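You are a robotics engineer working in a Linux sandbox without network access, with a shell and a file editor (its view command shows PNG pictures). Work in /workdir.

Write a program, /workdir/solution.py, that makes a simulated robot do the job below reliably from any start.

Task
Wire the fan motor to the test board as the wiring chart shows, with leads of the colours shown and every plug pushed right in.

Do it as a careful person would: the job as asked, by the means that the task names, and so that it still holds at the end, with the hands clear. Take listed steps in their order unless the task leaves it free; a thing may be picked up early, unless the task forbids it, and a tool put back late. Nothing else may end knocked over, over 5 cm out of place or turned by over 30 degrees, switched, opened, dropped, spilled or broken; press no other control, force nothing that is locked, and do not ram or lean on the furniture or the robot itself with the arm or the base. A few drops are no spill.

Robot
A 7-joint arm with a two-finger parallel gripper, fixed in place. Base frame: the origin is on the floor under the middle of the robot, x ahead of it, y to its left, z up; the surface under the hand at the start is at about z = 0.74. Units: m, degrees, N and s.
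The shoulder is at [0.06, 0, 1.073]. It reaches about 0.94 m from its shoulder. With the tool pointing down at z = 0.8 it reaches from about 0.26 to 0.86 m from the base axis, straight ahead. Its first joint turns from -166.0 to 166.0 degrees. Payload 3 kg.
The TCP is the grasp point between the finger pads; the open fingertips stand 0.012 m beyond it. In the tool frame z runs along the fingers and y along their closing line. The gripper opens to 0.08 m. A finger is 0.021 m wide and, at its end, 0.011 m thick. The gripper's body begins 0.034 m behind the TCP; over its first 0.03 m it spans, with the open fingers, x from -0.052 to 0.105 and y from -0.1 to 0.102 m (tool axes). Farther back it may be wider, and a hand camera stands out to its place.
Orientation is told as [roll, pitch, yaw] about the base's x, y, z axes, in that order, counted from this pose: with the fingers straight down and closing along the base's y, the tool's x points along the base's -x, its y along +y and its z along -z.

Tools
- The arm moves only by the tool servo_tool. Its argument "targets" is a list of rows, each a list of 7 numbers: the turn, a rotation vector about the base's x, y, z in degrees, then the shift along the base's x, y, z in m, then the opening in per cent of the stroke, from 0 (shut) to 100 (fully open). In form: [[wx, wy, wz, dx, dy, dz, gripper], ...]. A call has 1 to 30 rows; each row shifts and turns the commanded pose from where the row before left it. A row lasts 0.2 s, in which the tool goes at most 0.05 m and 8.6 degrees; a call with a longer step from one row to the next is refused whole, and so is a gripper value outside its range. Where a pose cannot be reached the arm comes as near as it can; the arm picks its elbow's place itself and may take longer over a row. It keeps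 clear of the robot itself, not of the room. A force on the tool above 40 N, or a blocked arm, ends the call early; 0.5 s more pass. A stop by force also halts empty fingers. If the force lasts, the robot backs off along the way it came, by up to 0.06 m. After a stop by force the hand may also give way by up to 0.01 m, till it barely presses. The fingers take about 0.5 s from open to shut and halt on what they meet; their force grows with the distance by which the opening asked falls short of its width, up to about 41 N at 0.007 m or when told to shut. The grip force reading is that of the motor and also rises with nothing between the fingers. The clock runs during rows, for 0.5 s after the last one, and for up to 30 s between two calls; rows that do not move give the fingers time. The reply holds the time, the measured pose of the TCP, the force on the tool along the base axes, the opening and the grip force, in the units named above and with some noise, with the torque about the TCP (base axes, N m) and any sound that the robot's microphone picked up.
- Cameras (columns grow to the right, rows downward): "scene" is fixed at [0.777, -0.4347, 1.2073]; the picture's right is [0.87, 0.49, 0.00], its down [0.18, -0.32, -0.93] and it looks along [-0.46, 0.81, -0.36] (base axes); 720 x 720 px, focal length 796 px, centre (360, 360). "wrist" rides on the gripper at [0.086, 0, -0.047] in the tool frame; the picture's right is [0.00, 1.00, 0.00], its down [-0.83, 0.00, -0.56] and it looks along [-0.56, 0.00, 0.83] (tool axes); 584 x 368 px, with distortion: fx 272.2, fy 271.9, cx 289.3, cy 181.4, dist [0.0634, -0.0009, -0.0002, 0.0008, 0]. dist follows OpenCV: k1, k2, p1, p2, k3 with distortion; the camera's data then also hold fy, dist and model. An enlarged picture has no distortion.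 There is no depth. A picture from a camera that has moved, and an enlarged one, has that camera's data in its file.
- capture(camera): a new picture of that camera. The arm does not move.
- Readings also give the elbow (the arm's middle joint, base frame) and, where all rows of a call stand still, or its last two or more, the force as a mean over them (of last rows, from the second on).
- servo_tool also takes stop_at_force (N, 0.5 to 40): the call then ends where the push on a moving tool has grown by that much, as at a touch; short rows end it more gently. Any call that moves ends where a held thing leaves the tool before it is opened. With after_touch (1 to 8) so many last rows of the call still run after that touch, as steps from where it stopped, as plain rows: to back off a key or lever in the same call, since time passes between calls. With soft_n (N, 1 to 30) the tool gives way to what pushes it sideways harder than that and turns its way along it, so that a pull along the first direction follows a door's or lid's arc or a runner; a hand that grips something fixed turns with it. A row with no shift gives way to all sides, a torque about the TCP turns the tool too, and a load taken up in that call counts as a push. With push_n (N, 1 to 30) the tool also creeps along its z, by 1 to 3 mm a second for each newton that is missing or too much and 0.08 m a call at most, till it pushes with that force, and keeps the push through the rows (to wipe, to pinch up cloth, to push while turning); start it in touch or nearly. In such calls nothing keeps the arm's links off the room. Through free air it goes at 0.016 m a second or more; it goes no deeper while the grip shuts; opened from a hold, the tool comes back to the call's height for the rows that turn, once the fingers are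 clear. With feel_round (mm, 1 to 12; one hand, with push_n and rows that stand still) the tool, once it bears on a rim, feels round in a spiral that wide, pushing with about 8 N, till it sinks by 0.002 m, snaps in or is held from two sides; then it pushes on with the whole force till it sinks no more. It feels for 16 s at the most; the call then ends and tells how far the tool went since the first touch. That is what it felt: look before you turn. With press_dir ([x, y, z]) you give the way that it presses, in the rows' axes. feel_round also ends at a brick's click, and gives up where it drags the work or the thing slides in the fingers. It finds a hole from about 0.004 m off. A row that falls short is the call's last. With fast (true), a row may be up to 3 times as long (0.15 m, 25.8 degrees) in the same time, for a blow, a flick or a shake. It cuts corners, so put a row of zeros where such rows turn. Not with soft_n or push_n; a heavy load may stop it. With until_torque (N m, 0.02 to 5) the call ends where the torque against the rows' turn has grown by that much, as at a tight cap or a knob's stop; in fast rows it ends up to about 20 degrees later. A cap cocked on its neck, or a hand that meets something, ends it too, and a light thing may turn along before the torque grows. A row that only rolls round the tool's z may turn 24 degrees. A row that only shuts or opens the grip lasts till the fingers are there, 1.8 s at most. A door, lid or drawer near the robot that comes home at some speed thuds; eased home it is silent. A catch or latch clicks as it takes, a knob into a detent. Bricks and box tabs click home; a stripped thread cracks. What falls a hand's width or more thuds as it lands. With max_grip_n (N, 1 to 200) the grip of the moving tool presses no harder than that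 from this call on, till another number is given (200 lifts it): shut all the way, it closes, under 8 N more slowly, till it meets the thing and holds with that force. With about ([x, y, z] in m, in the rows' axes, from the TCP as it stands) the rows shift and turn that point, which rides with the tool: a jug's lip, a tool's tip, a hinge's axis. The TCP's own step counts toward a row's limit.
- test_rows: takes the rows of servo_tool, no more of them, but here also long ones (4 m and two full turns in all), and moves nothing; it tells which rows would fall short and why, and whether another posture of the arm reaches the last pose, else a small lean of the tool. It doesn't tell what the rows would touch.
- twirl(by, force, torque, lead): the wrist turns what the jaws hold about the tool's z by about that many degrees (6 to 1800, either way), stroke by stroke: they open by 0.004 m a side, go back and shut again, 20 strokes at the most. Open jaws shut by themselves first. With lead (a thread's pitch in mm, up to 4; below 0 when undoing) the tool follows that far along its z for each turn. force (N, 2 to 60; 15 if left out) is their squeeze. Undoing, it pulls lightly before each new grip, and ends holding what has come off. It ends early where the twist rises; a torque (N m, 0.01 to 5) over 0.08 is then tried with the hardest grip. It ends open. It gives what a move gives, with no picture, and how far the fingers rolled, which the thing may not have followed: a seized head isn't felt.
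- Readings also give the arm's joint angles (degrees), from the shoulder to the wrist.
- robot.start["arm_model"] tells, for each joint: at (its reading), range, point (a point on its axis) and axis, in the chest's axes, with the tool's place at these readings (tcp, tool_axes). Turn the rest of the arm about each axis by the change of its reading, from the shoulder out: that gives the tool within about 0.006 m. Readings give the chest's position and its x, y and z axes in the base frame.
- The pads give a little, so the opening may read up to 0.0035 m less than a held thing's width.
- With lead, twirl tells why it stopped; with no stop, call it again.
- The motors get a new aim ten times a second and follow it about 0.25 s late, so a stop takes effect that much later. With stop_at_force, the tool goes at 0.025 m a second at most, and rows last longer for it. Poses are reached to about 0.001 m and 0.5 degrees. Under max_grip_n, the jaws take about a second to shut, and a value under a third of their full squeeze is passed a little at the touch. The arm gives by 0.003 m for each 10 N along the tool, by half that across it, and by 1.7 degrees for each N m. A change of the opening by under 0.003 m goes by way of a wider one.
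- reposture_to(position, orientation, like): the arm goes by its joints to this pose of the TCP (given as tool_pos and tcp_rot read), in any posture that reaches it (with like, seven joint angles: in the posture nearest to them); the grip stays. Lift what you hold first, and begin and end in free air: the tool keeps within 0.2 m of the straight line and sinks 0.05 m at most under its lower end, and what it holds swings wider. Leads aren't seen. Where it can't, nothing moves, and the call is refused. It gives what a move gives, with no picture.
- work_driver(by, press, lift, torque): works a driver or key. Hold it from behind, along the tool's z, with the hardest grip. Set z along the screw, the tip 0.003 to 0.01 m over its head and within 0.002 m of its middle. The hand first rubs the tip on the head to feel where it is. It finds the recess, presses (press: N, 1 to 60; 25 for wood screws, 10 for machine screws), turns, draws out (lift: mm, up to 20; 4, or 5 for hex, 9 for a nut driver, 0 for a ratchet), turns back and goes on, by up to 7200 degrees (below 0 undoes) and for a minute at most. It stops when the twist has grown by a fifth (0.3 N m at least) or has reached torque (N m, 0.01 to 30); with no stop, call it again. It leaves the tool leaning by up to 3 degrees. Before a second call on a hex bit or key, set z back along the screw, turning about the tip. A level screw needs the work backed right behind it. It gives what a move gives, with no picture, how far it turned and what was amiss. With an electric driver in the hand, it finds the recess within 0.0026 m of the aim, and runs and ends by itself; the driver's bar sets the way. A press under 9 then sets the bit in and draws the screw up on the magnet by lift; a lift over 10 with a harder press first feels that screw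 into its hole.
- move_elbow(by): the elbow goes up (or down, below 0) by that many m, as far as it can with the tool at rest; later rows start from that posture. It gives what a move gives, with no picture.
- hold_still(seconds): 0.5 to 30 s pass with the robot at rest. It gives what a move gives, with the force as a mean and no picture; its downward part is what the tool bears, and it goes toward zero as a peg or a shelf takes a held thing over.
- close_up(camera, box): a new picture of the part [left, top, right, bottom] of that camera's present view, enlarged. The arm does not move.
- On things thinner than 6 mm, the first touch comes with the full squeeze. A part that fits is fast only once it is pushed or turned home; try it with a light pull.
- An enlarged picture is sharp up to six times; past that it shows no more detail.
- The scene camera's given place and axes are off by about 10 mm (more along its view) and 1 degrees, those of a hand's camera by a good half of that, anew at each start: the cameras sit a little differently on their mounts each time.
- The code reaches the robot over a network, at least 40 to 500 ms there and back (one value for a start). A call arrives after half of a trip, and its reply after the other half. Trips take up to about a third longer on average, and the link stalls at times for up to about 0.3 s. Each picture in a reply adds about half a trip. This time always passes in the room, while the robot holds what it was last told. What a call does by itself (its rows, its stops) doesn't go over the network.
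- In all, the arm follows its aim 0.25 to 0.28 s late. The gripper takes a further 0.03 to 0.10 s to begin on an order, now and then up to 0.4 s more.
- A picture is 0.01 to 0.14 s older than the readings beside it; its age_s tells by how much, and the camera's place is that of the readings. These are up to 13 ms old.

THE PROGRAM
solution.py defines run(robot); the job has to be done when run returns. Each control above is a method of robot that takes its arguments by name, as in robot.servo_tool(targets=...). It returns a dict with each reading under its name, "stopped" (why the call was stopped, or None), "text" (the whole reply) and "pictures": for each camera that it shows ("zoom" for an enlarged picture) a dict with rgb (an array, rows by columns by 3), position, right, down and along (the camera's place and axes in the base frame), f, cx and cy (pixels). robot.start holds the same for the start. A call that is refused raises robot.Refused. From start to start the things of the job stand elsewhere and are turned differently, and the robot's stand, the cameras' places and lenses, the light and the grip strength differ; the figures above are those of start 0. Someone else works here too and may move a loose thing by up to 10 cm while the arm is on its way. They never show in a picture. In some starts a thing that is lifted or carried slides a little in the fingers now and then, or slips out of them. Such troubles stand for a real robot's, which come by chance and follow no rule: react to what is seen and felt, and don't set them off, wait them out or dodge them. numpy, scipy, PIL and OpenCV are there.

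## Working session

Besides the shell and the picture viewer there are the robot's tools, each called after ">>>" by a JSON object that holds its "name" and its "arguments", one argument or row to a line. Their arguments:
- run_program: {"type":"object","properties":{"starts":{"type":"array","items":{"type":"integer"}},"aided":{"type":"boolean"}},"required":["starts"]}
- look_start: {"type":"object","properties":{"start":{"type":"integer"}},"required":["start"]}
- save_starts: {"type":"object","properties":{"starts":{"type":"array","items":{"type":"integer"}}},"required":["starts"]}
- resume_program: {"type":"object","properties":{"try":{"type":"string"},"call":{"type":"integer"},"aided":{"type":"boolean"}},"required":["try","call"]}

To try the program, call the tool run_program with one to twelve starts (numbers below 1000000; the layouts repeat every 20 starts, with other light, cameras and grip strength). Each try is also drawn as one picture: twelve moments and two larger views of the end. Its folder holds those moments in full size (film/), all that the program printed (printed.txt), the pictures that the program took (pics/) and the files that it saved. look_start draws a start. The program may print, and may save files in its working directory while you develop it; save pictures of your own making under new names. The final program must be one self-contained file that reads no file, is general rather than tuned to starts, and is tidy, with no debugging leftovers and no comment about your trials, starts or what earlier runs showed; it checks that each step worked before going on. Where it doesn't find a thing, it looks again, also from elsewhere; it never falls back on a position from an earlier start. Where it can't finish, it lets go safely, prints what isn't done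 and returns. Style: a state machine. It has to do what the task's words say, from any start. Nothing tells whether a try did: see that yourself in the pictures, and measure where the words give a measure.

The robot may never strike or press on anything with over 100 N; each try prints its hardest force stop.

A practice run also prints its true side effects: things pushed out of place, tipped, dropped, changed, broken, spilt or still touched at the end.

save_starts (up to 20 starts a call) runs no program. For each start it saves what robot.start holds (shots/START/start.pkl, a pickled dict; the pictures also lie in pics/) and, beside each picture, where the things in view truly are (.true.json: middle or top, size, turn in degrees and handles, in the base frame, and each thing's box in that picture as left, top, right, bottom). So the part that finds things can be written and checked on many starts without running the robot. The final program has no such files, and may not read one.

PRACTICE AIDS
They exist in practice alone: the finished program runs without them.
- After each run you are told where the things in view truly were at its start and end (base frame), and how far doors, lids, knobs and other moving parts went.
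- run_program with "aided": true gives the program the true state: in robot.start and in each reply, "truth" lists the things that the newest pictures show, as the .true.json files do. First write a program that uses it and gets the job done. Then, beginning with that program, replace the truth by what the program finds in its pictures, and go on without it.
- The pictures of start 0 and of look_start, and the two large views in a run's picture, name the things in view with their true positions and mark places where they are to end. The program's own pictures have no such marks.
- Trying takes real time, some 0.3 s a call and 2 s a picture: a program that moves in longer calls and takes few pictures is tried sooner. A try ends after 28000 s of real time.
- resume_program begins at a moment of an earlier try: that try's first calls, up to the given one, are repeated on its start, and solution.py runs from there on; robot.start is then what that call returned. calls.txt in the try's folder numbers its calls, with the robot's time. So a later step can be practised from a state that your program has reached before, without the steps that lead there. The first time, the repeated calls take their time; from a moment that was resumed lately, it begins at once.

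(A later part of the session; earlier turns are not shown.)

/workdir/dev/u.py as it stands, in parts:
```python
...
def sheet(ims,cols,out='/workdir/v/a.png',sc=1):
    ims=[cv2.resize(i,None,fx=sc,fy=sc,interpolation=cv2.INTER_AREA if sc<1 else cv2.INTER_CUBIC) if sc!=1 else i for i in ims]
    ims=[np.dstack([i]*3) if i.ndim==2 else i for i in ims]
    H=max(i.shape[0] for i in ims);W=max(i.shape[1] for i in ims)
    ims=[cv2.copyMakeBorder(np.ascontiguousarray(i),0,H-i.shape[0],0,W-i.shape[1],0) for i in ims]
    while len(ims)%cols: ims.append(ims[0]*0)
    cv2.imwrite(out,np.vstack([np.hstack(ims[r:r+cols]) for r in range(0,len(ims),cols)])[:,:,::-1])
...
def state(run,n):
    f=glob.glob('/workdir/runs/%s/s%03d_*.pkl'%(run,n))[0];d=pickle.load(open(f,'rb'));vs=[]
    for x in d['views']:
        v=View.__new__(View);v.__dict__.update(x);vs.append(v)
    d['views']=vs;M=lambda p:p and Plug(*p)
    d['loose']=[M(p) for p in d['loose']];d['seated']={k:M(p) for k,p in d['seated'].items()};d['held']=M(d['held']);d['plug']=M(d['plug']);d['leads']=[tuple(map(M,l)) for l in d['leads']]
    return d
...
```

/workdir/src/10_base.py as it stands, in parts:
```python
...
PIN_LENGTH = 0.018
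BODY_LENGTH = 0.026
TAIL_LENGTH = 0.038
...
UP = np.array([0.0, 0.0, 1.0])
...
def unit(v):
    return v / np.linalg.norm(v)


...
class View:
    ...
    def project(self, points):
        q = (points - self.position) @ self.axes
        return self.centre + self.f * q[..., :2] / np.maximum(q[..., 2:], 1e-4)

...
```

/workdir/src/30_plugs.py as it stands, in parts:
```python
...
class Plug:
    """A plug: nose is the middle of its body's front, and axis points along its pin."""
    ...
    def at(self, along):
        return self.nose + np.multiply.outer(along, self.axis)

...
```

```bash
cd /workdir/dev && python3 - <<'EOF'
from u import *
ims=[]
for r,n in ((0,8),(0,16),(0,36),(3,8),(3,104),(10,8),(10,16),(10,76),(10,108),(15,8),(15,112),(3,96)):
    d=state('009_start%d'%r,n);v=d['views'][0];im=v.rgb.copy();h=d['held']
    w=Plug(h.colour,v.hand[0]+v.hand[1]@h.nose,v.hand[1]@h.axis)
    for s in (0,-BODY_LENGTH):
        side=unit(np.cross(UP,w.axis));ring=np.array([w.at(s)+.0063*(c*side+q*np.cross(w.axis,side)) for c,q,_ in map(heading,range(0,360,20))])
        cv2.polylines(im,[v.project(ring).round().astype(np.int32)],1,(0,255,255))
    for s in (PIN_LENGTH,-TAIL_LENGTH):cv2.circle(im,tuple(v.project(w.at(s)).round().astype(int).tolist()),3,(0,255,0),-1)
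    cv2.circle(im,tuple(v.project(d['sockets'][d['socket']][0]).round().astype(int).tolist()),3,(255,0,255),-1)
    cv2.putText(im,'%d/%d'%(r,n),(123,14),0,.6,(255,0,255),2);ims.append(im[:,120:-120])
sheet(ims,4)
EOF
```

```text
(no output)
```

View /workdir/v/a.png

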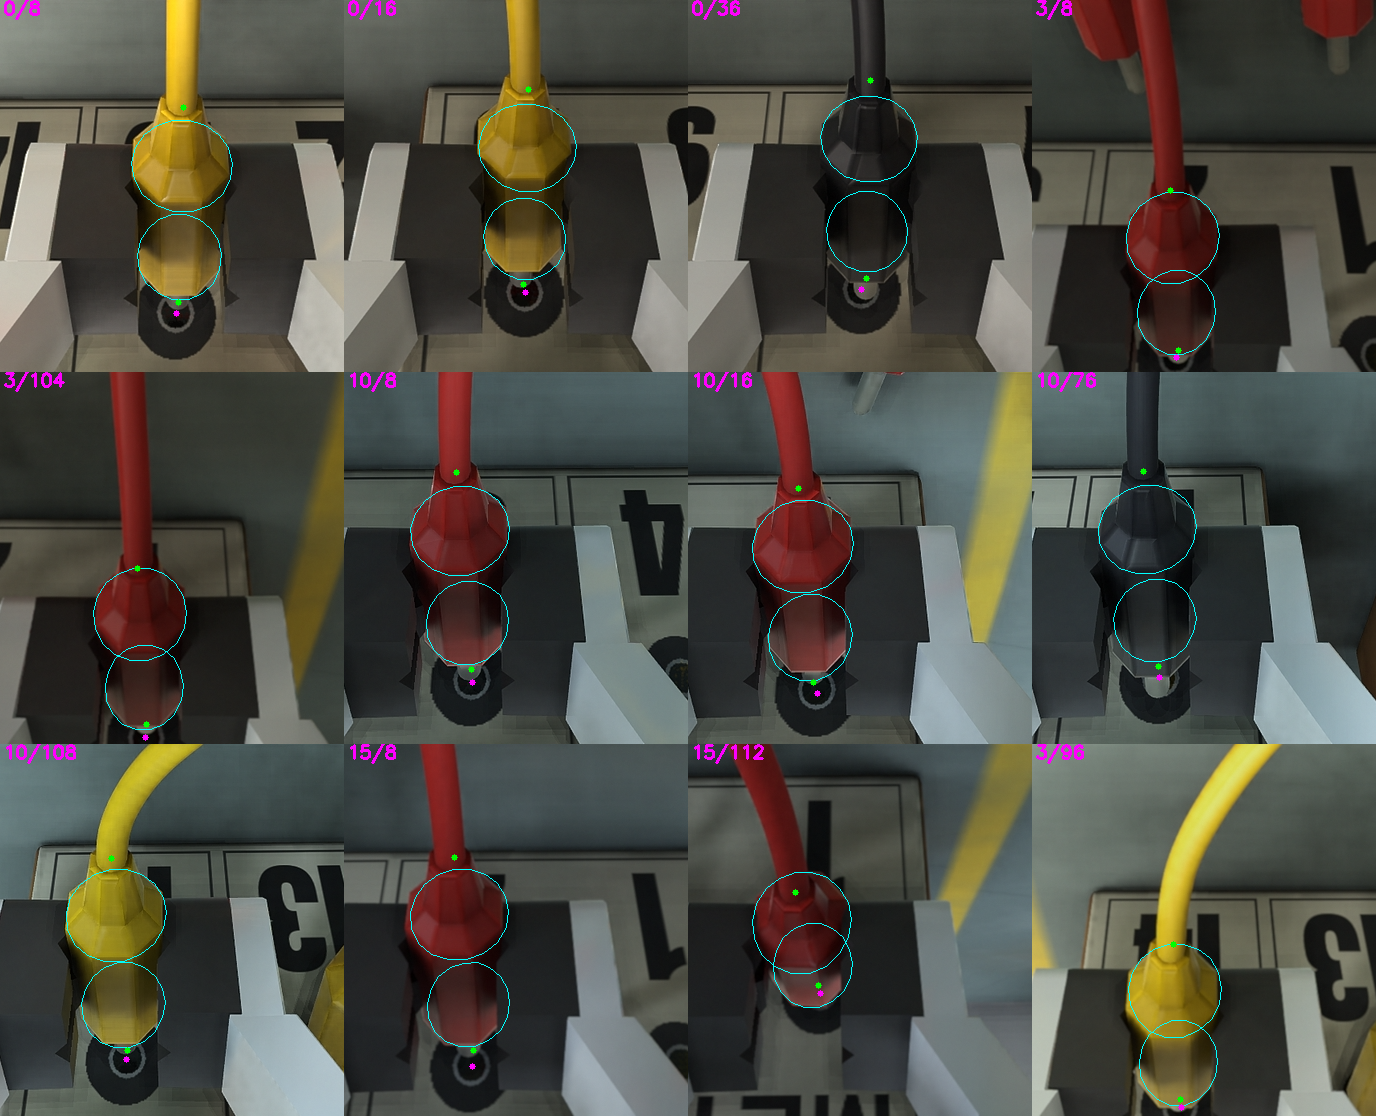

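```bash
cd /workdir; ls; ls runs dev src; wc -l src/*.py; cat src/10_base.py
```

```text
dev
pics
runs
shots
solution.py
src
start0
v
dev:
__pycache__
ba0.py
ba1.py
ba2.py
ba3.py
c1.py
c2.py
c3.py
ex.py
hook.py
info.py
lay.py
lg.sh
lib0.py
m.py
mont.py
o1.py
o2.py
p1.py
p2.py
proj.py
rect.py
run_collect.py
sm.py
t1.py
t2.py
u.py

runs:
002_start0
003_start0
004_start0
005_start0
006_start10
006_start11
006_start3
006_start4
007_start0
007_start1
007_start11
007_start2
007_start3
007_start5
007_start6
007_start7
007_start8
007_start9
008_start10
008_start12
008_start13
008_start14
008_start15
008_start16
008_start17
008_start18
008_start19
008_start4
008_start5
008_start8
009_start0
009_start10
009_start15
009_start3

src:
10_base.py
20_board.py
30_plugs.py
40_cables.py
50_grips.py
60_order.py
70_job.py
  260 src/10_base.py
  175 src/20_board.py
  131 src/30_plugs.py
   79 src/40_cables.py
  129 src/50_grips.py
   50 src/60_order.py
  215 src/70_job.py
 1039 total
"""Wire the fan motor to the test board with the test leads, as the wiring chart shows."""
import collections
import copy
import functools
import itertools

import cv2
import numpy as np
from scipy import ndimage
from scipy.optimize import least_squares
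from scipy.spatial.transform import Rotation

# Sizes of the equipment, in metres.
BENCH_Z = 0.74
SOCKET_PITCH = 0.037
SOCKET_HEIGHT = 0.045
DISC_WIDTH = 0.0143
BOARD_HEIGHT = 0.080
BOX_SOCKETS = (10, 4)
PLUG_RADIUS = 0.006
PIN_LENGTH = 0.018
BODY_LENGTH = 0.026
TAIL_LENGTH = 0.038
CABLE_LENGTH = 0.424
CABLE_STEP = 0.008
COLOURS = ("red", "yellow", "black")

# The hand.
STROKE = 0.08
FINGER_TIP = 0.012
FINGER_HALF = 0.0105
FINGER_THICK = 0.011
GRIP_BACK = 0.0155
CAMERA_AT = np.array([0.0864, 0.0, -0.0473])
FRAME = (0, 0, 584, 368)
TOOL_DOWN = np.diag([-1.0, 1.0, -1.0])
UP = np.array([0.0, 0.0, 1.0])


class Trouble(Exception):
    """A step did not work; the text says which."""


def unit(v):
    return v / np.linalg.norm(v)


def heading(degrees):
    a = np.radians(degrees)
    return np.array([np.cos(a), np.sin(a), 0.0])


def bearing(v):
    return np.degrees(np.arctan2(v[1], v[0]))


def ramp(values, low, high):
    return np.clip((values - low) / (high - low), 0.0, 1.0)


def wrap(degrees):
    return (degrees + 180.0) % 360.0 - 180.0


def attitude(yaw, pitch=0.0, roll=0.0):
    """Tool axes for a hand that faces along yaw; below zero, pitch leans the hand back."""
    return Rotation.from_euler("xyz", [roll, pitch, yaw], degrees=True).as_matrix() @ TOOL_DOWN


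def moved(pose, shift):
    return pose[0] + shift, pose[1]


class Frame:
    """Axes on the bench: x into the face of the board, y to the left, z up from the bench top."""

    def __init__(self, origin=(0.0, 0.0, BENCH_Z), yaw=0.0):
        self.origin = np.array(origin, float)
        self.axes = Rotation.from_euler("z", yaw, degrees=True).as_matrix()

    def pose(self, position, axes):
        return self.axes.T @ (np.asarray(position) - self.origin), self.axes.T @ axes


class Arm:
    """Moves the hand to poses in a frame, and keeps the last readings."""

    def __init__(self, robot):
        self.robot = robot
        self.frame = Frame()
        self.reply = robot.start
        self.gap = STROKE
        self.heard = ""
        self.aim = self.pose

    def use_frame(self, frame):
        old = self.frame
        self.aim = frame.pose(old.origin + old.axes @ self.aim[0], old.axes @ self.aim[1])
        self.frame = frame

    @property
    def pose(self):
        roll, pitch, yaw = self.reply["tcp_rot"]
        return self.frame.pose(self.reply["tool_pos"], attitude(yaw, pitch, roll))

    @property
    def force(self):
        return self.frame.axes.T @ self.reply.get("mean force", self.reply["force"])

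    @property
    def opening(self):
        return self.reply["opening"]

    def rows(self, start, end, step):
        shift = self.frame.axes @ (end[0] - start[0])
        turn = self.frame.axes @ Rotation.from_matrix(end[1] @ start[1].T).as_rotvec(degrees=True)
        count = int(max(np.linalg.norm(shift) / step, np.linalg.norm(turn) / 8.4)) + 1
        return [(turn / count, shift / count)] * count

    def move(self, *poses, gap=None, step=0.045, rest=0, **options):
        """Go through the poses in straight lines. False if the move was stopped on the way."""
        self.gap = self.gap if gap is None else gap
        percent = float(np.clip(100.0 * self.gap / STROKE, 0.0, 100.0))
        way = [self.aim, *poses]
        rows = [row for a, b in zip(way, way[1:]) for row in self.rows(a, b, step)]
        rows += [(np.zeros(3), np.zeros(3))] * (rest if rows else max(rest, 1))
        for first in range(0, len(rows), 30):
            targets = [[*map(float, turn), *map(float, shift), percent] for turn, shift in rows[first:first + 30]]
            self.reply = self.robot.servo_tool(targets=targets, **options)
            self.heard += str(self.reply.get("heard", ""))
            if self.reply["stopped"]:
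                self.aim = self.aim_after_stop(way)
                return False
        self.aim = way[-1]
        return True

    def travel(self, *poses, gap=None, rest=1):
        """Move through free air. False if the hand could only come near the last pose."""
        arrived = self.move(*poses, gap=gap, rest=rest)
        position, axes = self.pose
        turn = Rotation.from_matrix(axes @ self.aim[1].T).magnitude()
        if np.linalg.norm(position - self.aim[0]) > 0.005 or turn > np.radians(2.5):
            self.aim, arrived = (position, axes), False
        return arrived

    def aim_after_stop(self, way):
        position, axes = self.pose
        if len(way) == 2 and "row's line" in self.reply["stopped"] and np.allclose(way[0][1], way[1][1], atol=1e-3):
            along = unit(way[1][0] - way[0][0] + 1e-12)
            return way[0][0] + along * ((position - way[0][0]) @ along), way[1][1]
        return position, axes


class View:
    """An undistorted picture of the hand's camera, with the camera's corrected pose."""

    def __init__(self, picture, frame, mount, hand=None, gap=STROKE):
        self.rgb = picture["rgb"]
        self.hand, self.gap = hand, gap
        self.f = picture["f"]
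        self.centre = np.array([picture["cx"], picture["cy"]]) - 0.5
        left, _, right = np.linalg.svd(np.array([picture["right"], picture["down"], picture["along"]]).T)
        self.given = frame.pose(picture["position"], left @ right)
        self.set_mount(mount)

    def set_mount(self, mount):
        position, axes = self.given
        self.position = position + axes @ mount[:3]
        self.axes = axes @ Rotation.from_rotvec(mount[3:6]).as_matrix()

    def depth(self, points):
        return (points - self.position) @ self.axes[:, 2]

    def project(self, points):
        q = (points - self.position) @ self.axes
        return self.centre + self.f * q[..., :2] / np.maximum(q[..., 2:], 1e-4)

    def rays(self, pixels):
        xy = (np.asarray(pixels, float) - self.centre) / self.f
        return np.concatenate([xy, np.ones_like(xy[..., :1])], -1) @ self.axes.T

    def on_level(self, pixels, height):
        rays = self.rays(pixels)
        return self.position + rays * (height - self.position[2]) / np.minimum(rays[..., 2:], -1e-3)

    def ground(self):
        """Where each pixel's ray meets the bench."""
        return self.on_level(np.mgrid[:self.rgb.shape[1], :self.rgb.shape[0]].T, 0.0)

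    def homography(self, corner, across, down):
        """From the cells (column, row) of a flat grid to pixels."""
        lens = np.array([[self.f, 0, self.centre[0]], [0, self.f, self.centre[1]], [0, 0, 1]])
        return lens @ self.axes.T @ np.column_stack([across, down, corner - self.position])

    def clear(self):
        """One where the fingers do not hide the room."""
        mask = np.ones(self.rgb.shape[:2], np.float32)
        for side in (1, -1):
            corners = np.array([[x, side * (self.gap / 2 + y), z] for x in (-0.011, 0.011)
                                for y, z in ((-0.002, 0.013), (0.013, 0.013), (0.0, -0.034), (0.033, -0.034))])
            pixels = self.project(self.hand[0] + corners @ self.hand[1].T)
            cv2.fillConvexPoly(mask, cv2.convexHull(pixels.astype(np.int32)), 0)
        return mask

    def paint(self):
        """For each pixel: how red, yellow and black it is against the bench, and whether it counts."""
        rgb = cv2.GaussianBlur(self.rgb.astype(np.float32), (0, 0), 0.6) + 4
        shade = rgb / rgb.mean(2, keepdims=True)
        usual = shade[self.ground()[..., 0] < 0][::7]
        for _ in range(3):
            tint = np.median(usual, axis=0)
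            off = np.abs(usual - tint).max(1)
            usual = usual[off <= np.percentile(off, 70)]
        plain = (np.abs(shade - tint).max(2) < 0.07) * self.clear + 1e-4
        sums = cv2.resize(np.dstack([rgb * plain[..., None], plain]), None, None, 0.25, 0.25, cv2.INTER_AREA)
        sums = cv2.resize(cv2.GaussianBlur(sums, (0, 0), 0.005 * self.f / self.position[2]), plain.shape[::-1])
        r, g, b = np.moveaxis(rgb * sums[..., 3:] / sums[..., :3], 2, 0)
        glare = 1 + ramp(g * sums[..., 1] / sums[..., 3], 130, 250)
        red = ramp(glare * (r - g - np.maximum(g - b, 0)) / r, 0.19, 0.45)
        yellow = ramp(glare * (g - b - 0.7 * np.abs(r - g)) / g, 0.16, 0.38)
        hue = np.minimum(*[cv2.GaussianBlur(np.log(c / g), (0, 0), 0.9) for c in (r, b)])
        black = ramp(hue - 0.04 * np.clip(np.log(np.maximum(r, g)), -1.0, 0.3), 0.016, 0.04)
        black *= 1 - np.maximum(ramp(r / g, 1.15, 1.3), yellow)
        return np.dstack([red, yellow, black, np.ones_like(red)]).astype(np.float32) * self.clear[..., None]

    def paint_at(self, points):
        pixels = self.project(points.reshape(-1, 3)).astype(np.float32)
        pixels = np.resize(pixels, (len(pixels) // 256 + 1, 256, 2))
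        paint = cv2.remap(self.paint, pixels, None, cv2.INTER_LINEAR).reshape(-1, 4)
        return paint[:points.size // 3].reshape(*points.shape[:-1], 4)

    def without(self, plugs):
        """The same view, in which the pixels of these plugs do not count."""
        view = copy.copy(self)
        view.paint = self.paint.copy()
        for plug in plugs:
            if self.depth(plug.middle) > 0.03:
                corners = self.project(plug.hull()).astype(np.float32)
                cv2.fillConvexPoly(view.paint, np.round(cv2.convexHull(corners)).astype(np.int32), 0)
        return view


class Eye:
    """The hand's camera, with the error of its mount once that is measured."""

    def __init__(self, arm):
        self.arm = arm
        self.mount = np.zeros(6)

    def look(self, box=FRAME):
        reply = self.arm.robot.close_up(camera="wrist", box=[int(b) for b in box])
        return View(reply["pictures"]["zoom"], self.arm.frame, self.mount, self.arm.pose, self.arm.opening)


def pose_for_camera(place, axes):
    return np.asarray(place) - axes @ CAMERA_AT, axes
```

```bash
cd /workdir; cat src/50_grips.py src/60_order.py src/70_job.py
```

```text
# ---------------------------------------------------------------- room for the hand

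def standing_points(first, second):
    """Points on things that stand up from the bench, by stereo between two views side by side."""
    cell, middle = 0.001, (first.position + second.position) / 2
    base = (second.position - first.position) * (1, 1, 0)
    across, down = unit(base) * cell, np.cross(UP, unit(base)) * cell
    corner = middle * (1, 1, 0) + (0.08, 0, 0) - 300 * across - 200 * down
    flats = []
    for view in (first, second):
        picture = np.dstack([np.log(view.rgb + 8.0) * 46, view.paint[..., 3] - view.paint[..., :2].max(2)])
        flats.append(cv2.warpPerspective(picture, view.homography(corner, across, down), (600, 400),
                                         flags=cv2.INTER_LINEAR | cv2.WARP_INVERSE_MAP))
    left, right = [np.clip(128 + 3 * (flat - cv2.GaussianBlur(flat, (0, 0), 6))[..., :3], 0, 255).astype(np.uint8)
                   for flat in flats]
    matcher = cv2.StereoSGBM_create(-6, 48, 5, 600, 2400, 1, 31, 15, 150, 1, cv2.STEREO_SGBM_MODE_HH)
    shift = matcher.compute(left, right) / 16 * cell
    edges = np.abs(cv2.Sobel(cv2.GaussianBlur(flats[0][..., 1], (0, 0), 1.0), -1, 1, 0)) > 8
    counts = cv2.erode(np.minimum(flats[0][..., 3], flats[1][..., 3]), np.ones((7, 7))) > 0.7
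    rows, cols = np.nonzero(edges & counts & (shift > 0))
    ground = corner + cols[:, None] * across + rows[:, None] * down
    share = shift[rows, cols] / (shift[rows, cols] + np.linalg.norm(base))
    points = ground + (first.position - ground) * share[:, None]
    return points[(points[:, 2] > 0.018) & (points[:, 0] < 0.03)]


class Relief:
    """How high the solid things stand over each spot of the bench."""

    CELL = 0.002
    CORNER = np.array([-0.5, -0.85])

    def __init__(self, sockets, standing, seated, loose):
        self.heights = np.zeros((350, 600), np.float32)
        self.add(standing + 0.004 * UP, 0.006)
        ends = sockets[max(sockets)][0][1] - 0.028, sockets[1][0][1] + 0.025
        for front, top in ((-0.003, BOARD_HEIGHT + 0.003), (0.032, 0.25)):
            (row, first), (_, last) = self.cells(np.array([[front, y] for y in ends]))
            self.heights[row:, first:last] = top
        for plug in seated:
            self.add(plug.at(np.arange(-BODY_LENGTH, 0, 0.002)) + 0.007 * UP, 0.008)
            self.add(plug.at(np.arange(-TAIL_LENGTH, 0, 0.002)) + 0.003 * UP, 0.004)
        for plug in loose:
            self.add(plug.at(np.arange(-BODY_LENGTH, -0.003, 0.002)) + 0.001 * UP, 0.004)
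            self.add(plug.at(np.arange(-TAIL_LENGTH + 0.004, PIN_LENGTH - 0.002, 0.002)), 0.0)

    def cells(self, points):
        cells = np.round((points[..., :2] - self.CORNER) / self.CELL).astype(int)
        return np.clip(cells, 0, np.array(self.heights.shape) - 1)

    def add(self, points, radius):
        layer = np.zeros_like(self.heights)
        np.maximum.at(layer, tuple(self.cells(points).T), points[:, 2])
        disc = cv2.getStructuringElement(cv2.MORPH_ELLIPSE, (2 * round(radius / self.CELL) + 1,) * 2)
        self.heights = np.maximum(self.heights, cv2.dilate(layer, disc))

    def clearance(self, pose, gap):
        points = pose[0] + hand_points(round(gap, 3)) @ pose[1].T
        return (points[:, 2] - self.heights[tuple(self.cells(points).T)]).min()


@functools.cache
def hand_points(gap):
    """Points on the underside of the hand, in the tool's axes."""
    def plate(xs, ys, z):
        return [(x, y, z) for x in np.linspace(*xs, int(np.ptp(xs) / 0.004) + 2)
                for y in np.linspace(*ys, int(np.ptp(ys) / 0.004) + 2)]

    points = plate((-0.021, 0.021), (-0.095, 0.095), -0.034) + plate((-0.029, 0.029), (-0.101, 0.101), -0.05)
    points += plate((-0.052, -0.029), (-0.022, 0.022), -0.047) + plate((0.03, 0.105), (-0.024, 0.024), -0.046)
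    for side, z in itertools.product((1, -1), np.linspace(FINGER_TIP, -0.034, 7)):
        outer = gap / 2 + FINGER_THICK + 0.35 * (FINGER_TIP - z)
        points += plate((-FINGER_HALF, FINGER_HALF), (side * gap / 2, side * outer), z)
    return np.array(points)


Grip = collections.namedtuple("Grip", "cost pose gap entry")


def pose_over(point, axes, tip_height):
    """The pose whose fingers pass the point and end at this height."""
    height = tip_height - FINGER_TIP * axes[2, 2] + FINGER_HALF * abs(axes[2, 0])
    return point + axes[:, 2] * (height - point[2]) / axes[2, 2], axes


def way_in(point, axes, overhead, relief):
    """The nearest pose where the shut fingers can come down between the cables that hang over a point."""
    steps = np.array(list(itertools.product(np.arange(-0.036, 0.037, 0.003), repeat=2)))
    shifts = steps @ (heading(bearing(-axes[:, 0])), axes[:, 1])
    costs = np.linalg.norm(steps, axis=1) - 0.5 * steps[:, 0].clip(None, 0)
    reach = np.abs((overhead[:, None, :2] - point[:2] - shifts[:, :2]) @ axes[:2, :2]) - (FINGER_HALF, FINGER_THICK)
    costs += 0.05 * ramp(-reach.max(2).min(0), -0.005, 0.003)
    for k in np.argsort(costs)[:40]:
        pose = pose_over(point + shifts[k], axes, point[2] + PLUG_RADIUS + 0.0015)
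        if relief.clearance(pose, 0.0) > 0.0:
            return pose, 40 * costs[k]
    return None, 3.0


def plan_grip(plug, relief, cables):
    """The best way to take a plug by its body so that it can be pushed home, or None."""
    point, best = plug.at(-GRIP_BACK), None
    rise = np.degrees(np.arcsin(plug.axis[2]))
    for turn, lean in itertools.product((0, 8, -8, 16, -16, 24, -24, 32, -32), (6, 11, 16, 21)):
        yaw = wrap(bearing(plug.axis) + turn)
        axes = attitude(yaw, -lean - rise * (abs(rise) > 3))
        cost = (turn / 18) ** 2 + ((lean - 6) / 14) ** 2 + (yaw / 70) ** 4
        if abs(yaw) > 110 or (best and cost > best.cost):
            continue
        ahead, aside, above = ((cables - point) @ np.column_stack([heading(yaw), heading(yaw + 90), UP])).T
        between = np.abs(ahead + above.clip(0) * np.tan(np.radians(lean)) / 2) < FINGER_HALF + 0.004
        for margin in (0.006, 0.004, 0.0025):
            gap = 2 * (PLUG_RADIUS + margin) + 0.024 * abs(np.sin(np.radians(turn)))
            beneath = between & (np.abs(aside) < gap / 2 + FINGER_THICK + 0.002)
            low, overhead = beneath & (above < 0.003), beneath & (above > 0.008) & (np.abs(aside) < gap / 2 + 0.008)
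            pinched = between & (np.abs(aside) < gap / 2) & (above > 0.003) & (above < 0.008)
            pose = pose_over(point, axes, max(point[2] - 0.005, 0.0042 if low.sum() > 3 else 0.001))
            if relief.clearance(pose, gap + 0.002) < 0.0:
                continue
            total = cost + 150 * (0.006 - margin) + (low.sum() > 3) * lean / 20 + 2 * ramp(pinched.sum(), 3, 25)
            entry = None
            if overhead.sum() > 2:
                entry, extra = way_in(point, axes, cables[above > 0.008], relief)
                total += 0.5 + extra
            if best is None or total < best.cost:
                best = Grip(total, pose, gap, entry)
    return best


# ---------------------------------------------------------------- the order of work

def hanging_cable(first, second):
    """Roughly where a cable runs, seen from above, between plugs in two sockets."""
    t = np.linspace(0, 1, 60)[:, None]
    reach = 0.5 * CABLE_LENGTH * (1 - (np.linalg.norm(first - second) / CABLE_LENGTH) ** 2) ** 0.8
    return first + (second - first) * t * t * (3 - 2 * t) - heading(0) * (TAIL_LENGTH + 4 * reach * t * (1 - t))


def first_moves(lead, wire, sockets):
    """The ways to begin a wire with a lead, as (cost, plug, socket): short ones that leave the other plug free."""
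    for (plug, other), (socket, last) in itertools.product((lead, lead[::-1]), (wire[1:], wire[:0:-1])):
        here, beside, there = plug.middle[1], other.middle[1], sockets[socket][0][1]
        crossed = (here - beside) * (there - sockets[last][0][1]) < 0
        passed = ramp((there - beside) * np.sign(beside - here), -0.03, -0.005)
        yield (abs(there - here) / 0.17) ** 3 + 0.6 * crossed + 1.5 * passed, plug, socket


def rank_moves(leads, wires, sockets):
    """All first moves with the cost of the whole job after them: finished cables should not cover loose plugs."""
    def covers(wire, lead):
        path = hanging_cable(sockets[wire[1]][0], sockets[wire[2]][0])
        return sum(np.exp(-(np.linalg.norm((path - plug.middle)[:, :2], axis=1).min() / 0.016) ** 2)
                   * (1 + ramp(-plug.middle[0], 0.08, 0.13)) for plug in lead)

    def swept(lead, wire, other):
        span = [plug.middle[1] for plug in lead] + [sockets[n][0][1] for n in wire[1:]]
        return 0.25 * sum(min(span) < plug.middle[1] < max(span) for plug in other)

    @functools.cache
    def harm(lead, wire, other):
        return covers(wire, other) + swept(lead, wire, other)

    @functools.cache
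    def beginnings(lead, wire):
        return list(first_moves(lead, wire, sockets))

    def moves(leads, wires):
        for lead, wire in itertools.product(leads, wires):
            if lead[0].colour == wire[0]:
                after = least(leads - {lead}, wires - {wire}) + sum(harm(lead, wire, other) for other in leads - {lead})
                yield from ((cost + after, plug, socket) for cost, plug, socket in beginnings(lead, wire))

    @functools.cache
    def least(leads, wires):
        return min((move[0] for move in moves(leads, wires)), default=0.0)

    return sorted(moves(frozenset(leads), frozenset(wires)), key=lambda move: move[0])


# ---------------------------------------------------------------- the job

class Job:
    """A state machine: each state is a method that returns the next one."""

    def __init__(self, robot):
        self.arm = Arm(robot)
        self.eye = Eye(self.arm)
        self.wires = [("red", 1, 5), ("red", 2, 3), ("red", 4, 7), ("red", 6, 12), ("yellow", 9, 14),
                      ("yellow", 10, 13), ("black", 8, 11)]
        self.sockets, self.standing, self.views = {}, np.zeros((0, 3)), []
        self.leads, self.seated, self.loose = [], {}, []
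        self.plug = self.socket = self.grip = self.held = None
        self.setbacks = 0

    def run(self):
        state = self.find_board
        while state:
            state = state()

    def setback(self, what):
        print(what)
        self.setbacks += 1
        if self.setbacks > 12:
            raise Trouble("too many steps failed")
        return self.survey

    def rise(self, height):
        position, axes = self.arm.aim
        if position[2] < height:
            self.arm.travel((position + (height - position[2]) * UP, axes), rest=0)

    def look_from(self, x, y, height, pitch):
        self.rise(0.11)
        self.arm.travel(pose_for_camera((x, y, height), attitude(0, pitch)), gap=STROKE, rest=2)
        return self.eye.look()

    def find_board(self):
        self.sockets = measure_board(self.arm, self.eye)
        return self.find_neighbours

    def find_neighbours(self):
        for y in (0.01, -0.60):
            pair = [self.look_from(-0.21, y + aside, 0.26, 12) for aside in (0.0, 0.05)]
            self.standing = np.vstack([self.standing, standing_points(*pair)])
        return self.survey

    def survey(self):
        stations = list(enumerate(np.linspace(-0.60, 0.06, 7)))
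        if self.arm.pose[0][1] > -0.27:
            stations.reverse()
        self.views = [self.look_from(*((-0.28, y, 0.27, 19) if k % 2 else (-0.16, y, 0.26, 14))) for k, y in stations]
        discount_tape(self.views)
        found = find_plugs(self.views, self.seated.values())
        leads, self.loose = [], []
        for colour in COLOURS:
            before = [lead for lead in self.leads if lead[0].colour == colour]
            seated = [plug for lead in before for plug in lead if plug in self.seated.values()]
            count = sum(n not in self.seated for wire in self.wires if wire[0] == colour for n in wire[1:])
            loose = [plug for plug in found if plug.colour == colour][:count]
            if len(loose) < count:
                return self.setback(f"not all the {colour} plugs are in view")
            leads += pair_up(self.views, loose + seated, before)
            self.loose += loose
        self.leads = leads
        return self.choose if self.loose else self.finish

    def partner(self, socket):
        return next(a + b - socket for _, a, b in self.wires if socket in (a, b))

    def choose(self):
        moves = [(0.0, other, self.partner(socket)) for socket, seated in self.seated.items()
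                 for lead in self.leads for plug, other in (lead, lead[::-1]) if plug is seated]
        moves = moves or rank_moves(self.leads, [w for w in self.wires if w[1] not in self.seated], self.sockets)
        plugs = [*self.loose, *self.seated.values()]
        views = [view.without(plugs) for view in self.views]

        @functools.cache
        def grip_for(plug):
            relief = Relief(self.sockets, self.standing, self.seated.values(), set(self.loose) - {plug})
            cables = cable_points(views, plug.middle * (1, 1, 0) - (0.056, 0.056, -0.002),
                                  np.minimum(plug.middle + (0.056, 0.056, 0.06), (-0.004, 1, 1)))
            return plan_grip(plug, relief, cables)

        best = np.inf
        for cost, plug, socket in moves:
            if cost < best and grip_for(plug) and cost + grip_for(plug).cost < best:
                best, self.plug, self.socket, self.grip = cost + grip_for(plug).cost, plug, socket, grip_for(plug)
        if best == np.inf:
            raise Trouble("no plug can be reached")
        return self.approach

    def settle(self, pose, tolerance=0.0008):
        """Take out what the arm's friction leaves between the hand and a pose."""
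        for _ in range(3):
            error = pose[0] - self.arm.pose[0]
            if np.abs(error).max() < tolerance:
                break
            self.arm.move(moved(self.arm.aim, error.clip(-0.004, 0.004)), rest=1)

    def approach(self):
        arm, grip = self.arm, self.grip
        first = grip.entry or grip.pose
        arm.travel(moved(first, (0.105 - first[0][2]) * UP), gap=STROKE, rest=2)
        again = fit_plug([self.eye.look()] * 2, self.plug)
        print("again", again.score, (again.middle - self.plug.middle) * 1000)
        return self.take

    def feel_to(self, pose, force):
        """Go from here to a pose, keeping the arm's present offset. False at a touch."""
        shift = pose[0] - self.arm.pose[0]
        return self.arm.move(moved(self.arm.aim, shift), step=0.005, stop_at_force=force)

    def take(self):
        arm, grip = self.arm, self.grip
        first = grip.entry or grip.pose
        arm.move(moved(first, (0.075 - first[0][2]) * UP), gap=0.0 if grip.entry else grip.gap, rest=2)
        over = moved(grip.pose, max(first[0][2] - grip.pose[0][2], 0.013 * (first is grip.pose)) * UP)
        free = self.feel_to(grip.entry or over, 4.0)
        if free and grip.entry:
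            free = self.feel_to(over, 6.0)
            arm.move(gap=grip.gap, rest=1)
        if free:
            self.settle(over)
            self.feel_to(grip.pose, 3.0)
        short = arm.pose[0][2] - grip.pose[0][2]
        if short > 0.0045:
            return self.setback("the fingers did not get down to the plug")
        if arm.force[2] > 2.0:
            arm.move(moved(arm.aim, 0.0003 * (arm.force[2] - 1.0) * UP), rest=1)
        arm.move(gap=0.0, rest=2)
        position, axes = arm.pose
        nose, axis = axes.T @ (self.plug.nose - position), axes.T @ self.plug.axis
        if abs(self.plug.axis[2]) < 0.05:
            axis = axes.T @ (self.plug.axis * (1, 1, 0))
        middle = axes.T @ (self.plug.middle - position) * (1, 0, 1)
        axis = unit(axis * (1, 0, 1))
        self.held = Plug(self.plug.colour, middle + axis * BODY_LENGTH / 2, axis)
        if not self.holding():
            arm.move(gap=grip.gap, rest=1)
            return self.setback("the fingers closed on no plug")
        return self.carry

    def holding(self):
        return 0.009 < self.arm.opening < 0.0128

    def pose_for_nose(self, depth, raised=0.0, aside=0.0):
        """The hand's pose that sets the held plug square to its socket, with its nose this far in."""
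        place, yaw = self.sockets[self.socket]
        axes = attitude(yaw, -np.degrees(np.arctan2(self.held.axis[2], -self.held.axis[0])))
        nose = place + depth * heading(yaw) + aside * heading(yaw + 90) + raised * UP
        return nose - axes @ self.held.nose, axes

    def carry(self):
        arm = self.arm
        over = self.pose_for_nose(-PIN_LENGTH - 0.012, 0.028)
        lifted = moved(arm.aim, (over[0][2] - arm.aim[0][2]) * UP)
        if not arm.move(lifted, step=0.02) or not self.holding():
            return self.lost()
        arm.move(rest=1)
        self.eye.look((172, 218, 412, 368))
        if not arm.move(over, step=0.03) or not self.holding():
            return self.lost()
        return self.insert

    def lost(self):
        self.arm.move(gap=0.024, rest=1)
        return self.setback("the plug slipped from the fingers")

    def depth(self):
        position, axes = self.arm.pose
        place, yaw = self.sockets[self.socket]
        return (position + axes @ self.held.nose - place) @ heading(yaw)

    def insert(self):
        arm = self.arm
        for raised, aside in ((0, 0), (0.003, 0), (-0.003, 0), (0.006, 0), (-0.006, 0), (0, 0.003), (0, -0.003)):
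            before = self.pose_for_nose(-PIN_LENGTH - 0.005, raised, aside)
            arm.move(before, step=0.015, rest=2)
            self.settle(before)
            self.eye.look((172, 218, 412, 368))
            arm.heard = ""
            self.feel_to(self.pose_for_nose(0.003, raised, aside), 7.0)
            print("depth", self.depth())
            if not self.holding():
                return self.lost()
            if self.depth() > -0.010:
                return self.push_home
        raise Trouble("the socket was not found")

    def push_home(self):
        arm = self.arm
        inward = heading(self.sockets[self.socket][1])
        arm.move(moved(arm.aim, 0.016 * inward), step=0.002, stop_at_force=20.0)
        print("depth", self.depth(), arm.heard)
        return self.release

    def release(self):
        arm = self.arm
        place, yaw = self.sockets[self.socket]
        arm.move(arm.pose, step=0.003, rest=2)
        arm.move(gap=0.022, rest=1)
        seated = Plug(self.plug.colour, place, heading(yaw))
        self.seated[self.socket] = seated
        self.leads = [tuple(seated if plug is self.plug else plug for plug in lead) for lead in self.leads]
        self.leads = [lead for lead in self.leads if not all(plug in self.seated.values() for plug in lead)]
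        arm.move(moved(arm.aim, (-0.004, 0, 0.0)), moved(arm.aim, (-0.012, 0, 0.05)))
        return self.survey

    def finish(self):
        self.rise(0.2)


def run(robot):
    Job(robot).run()
```

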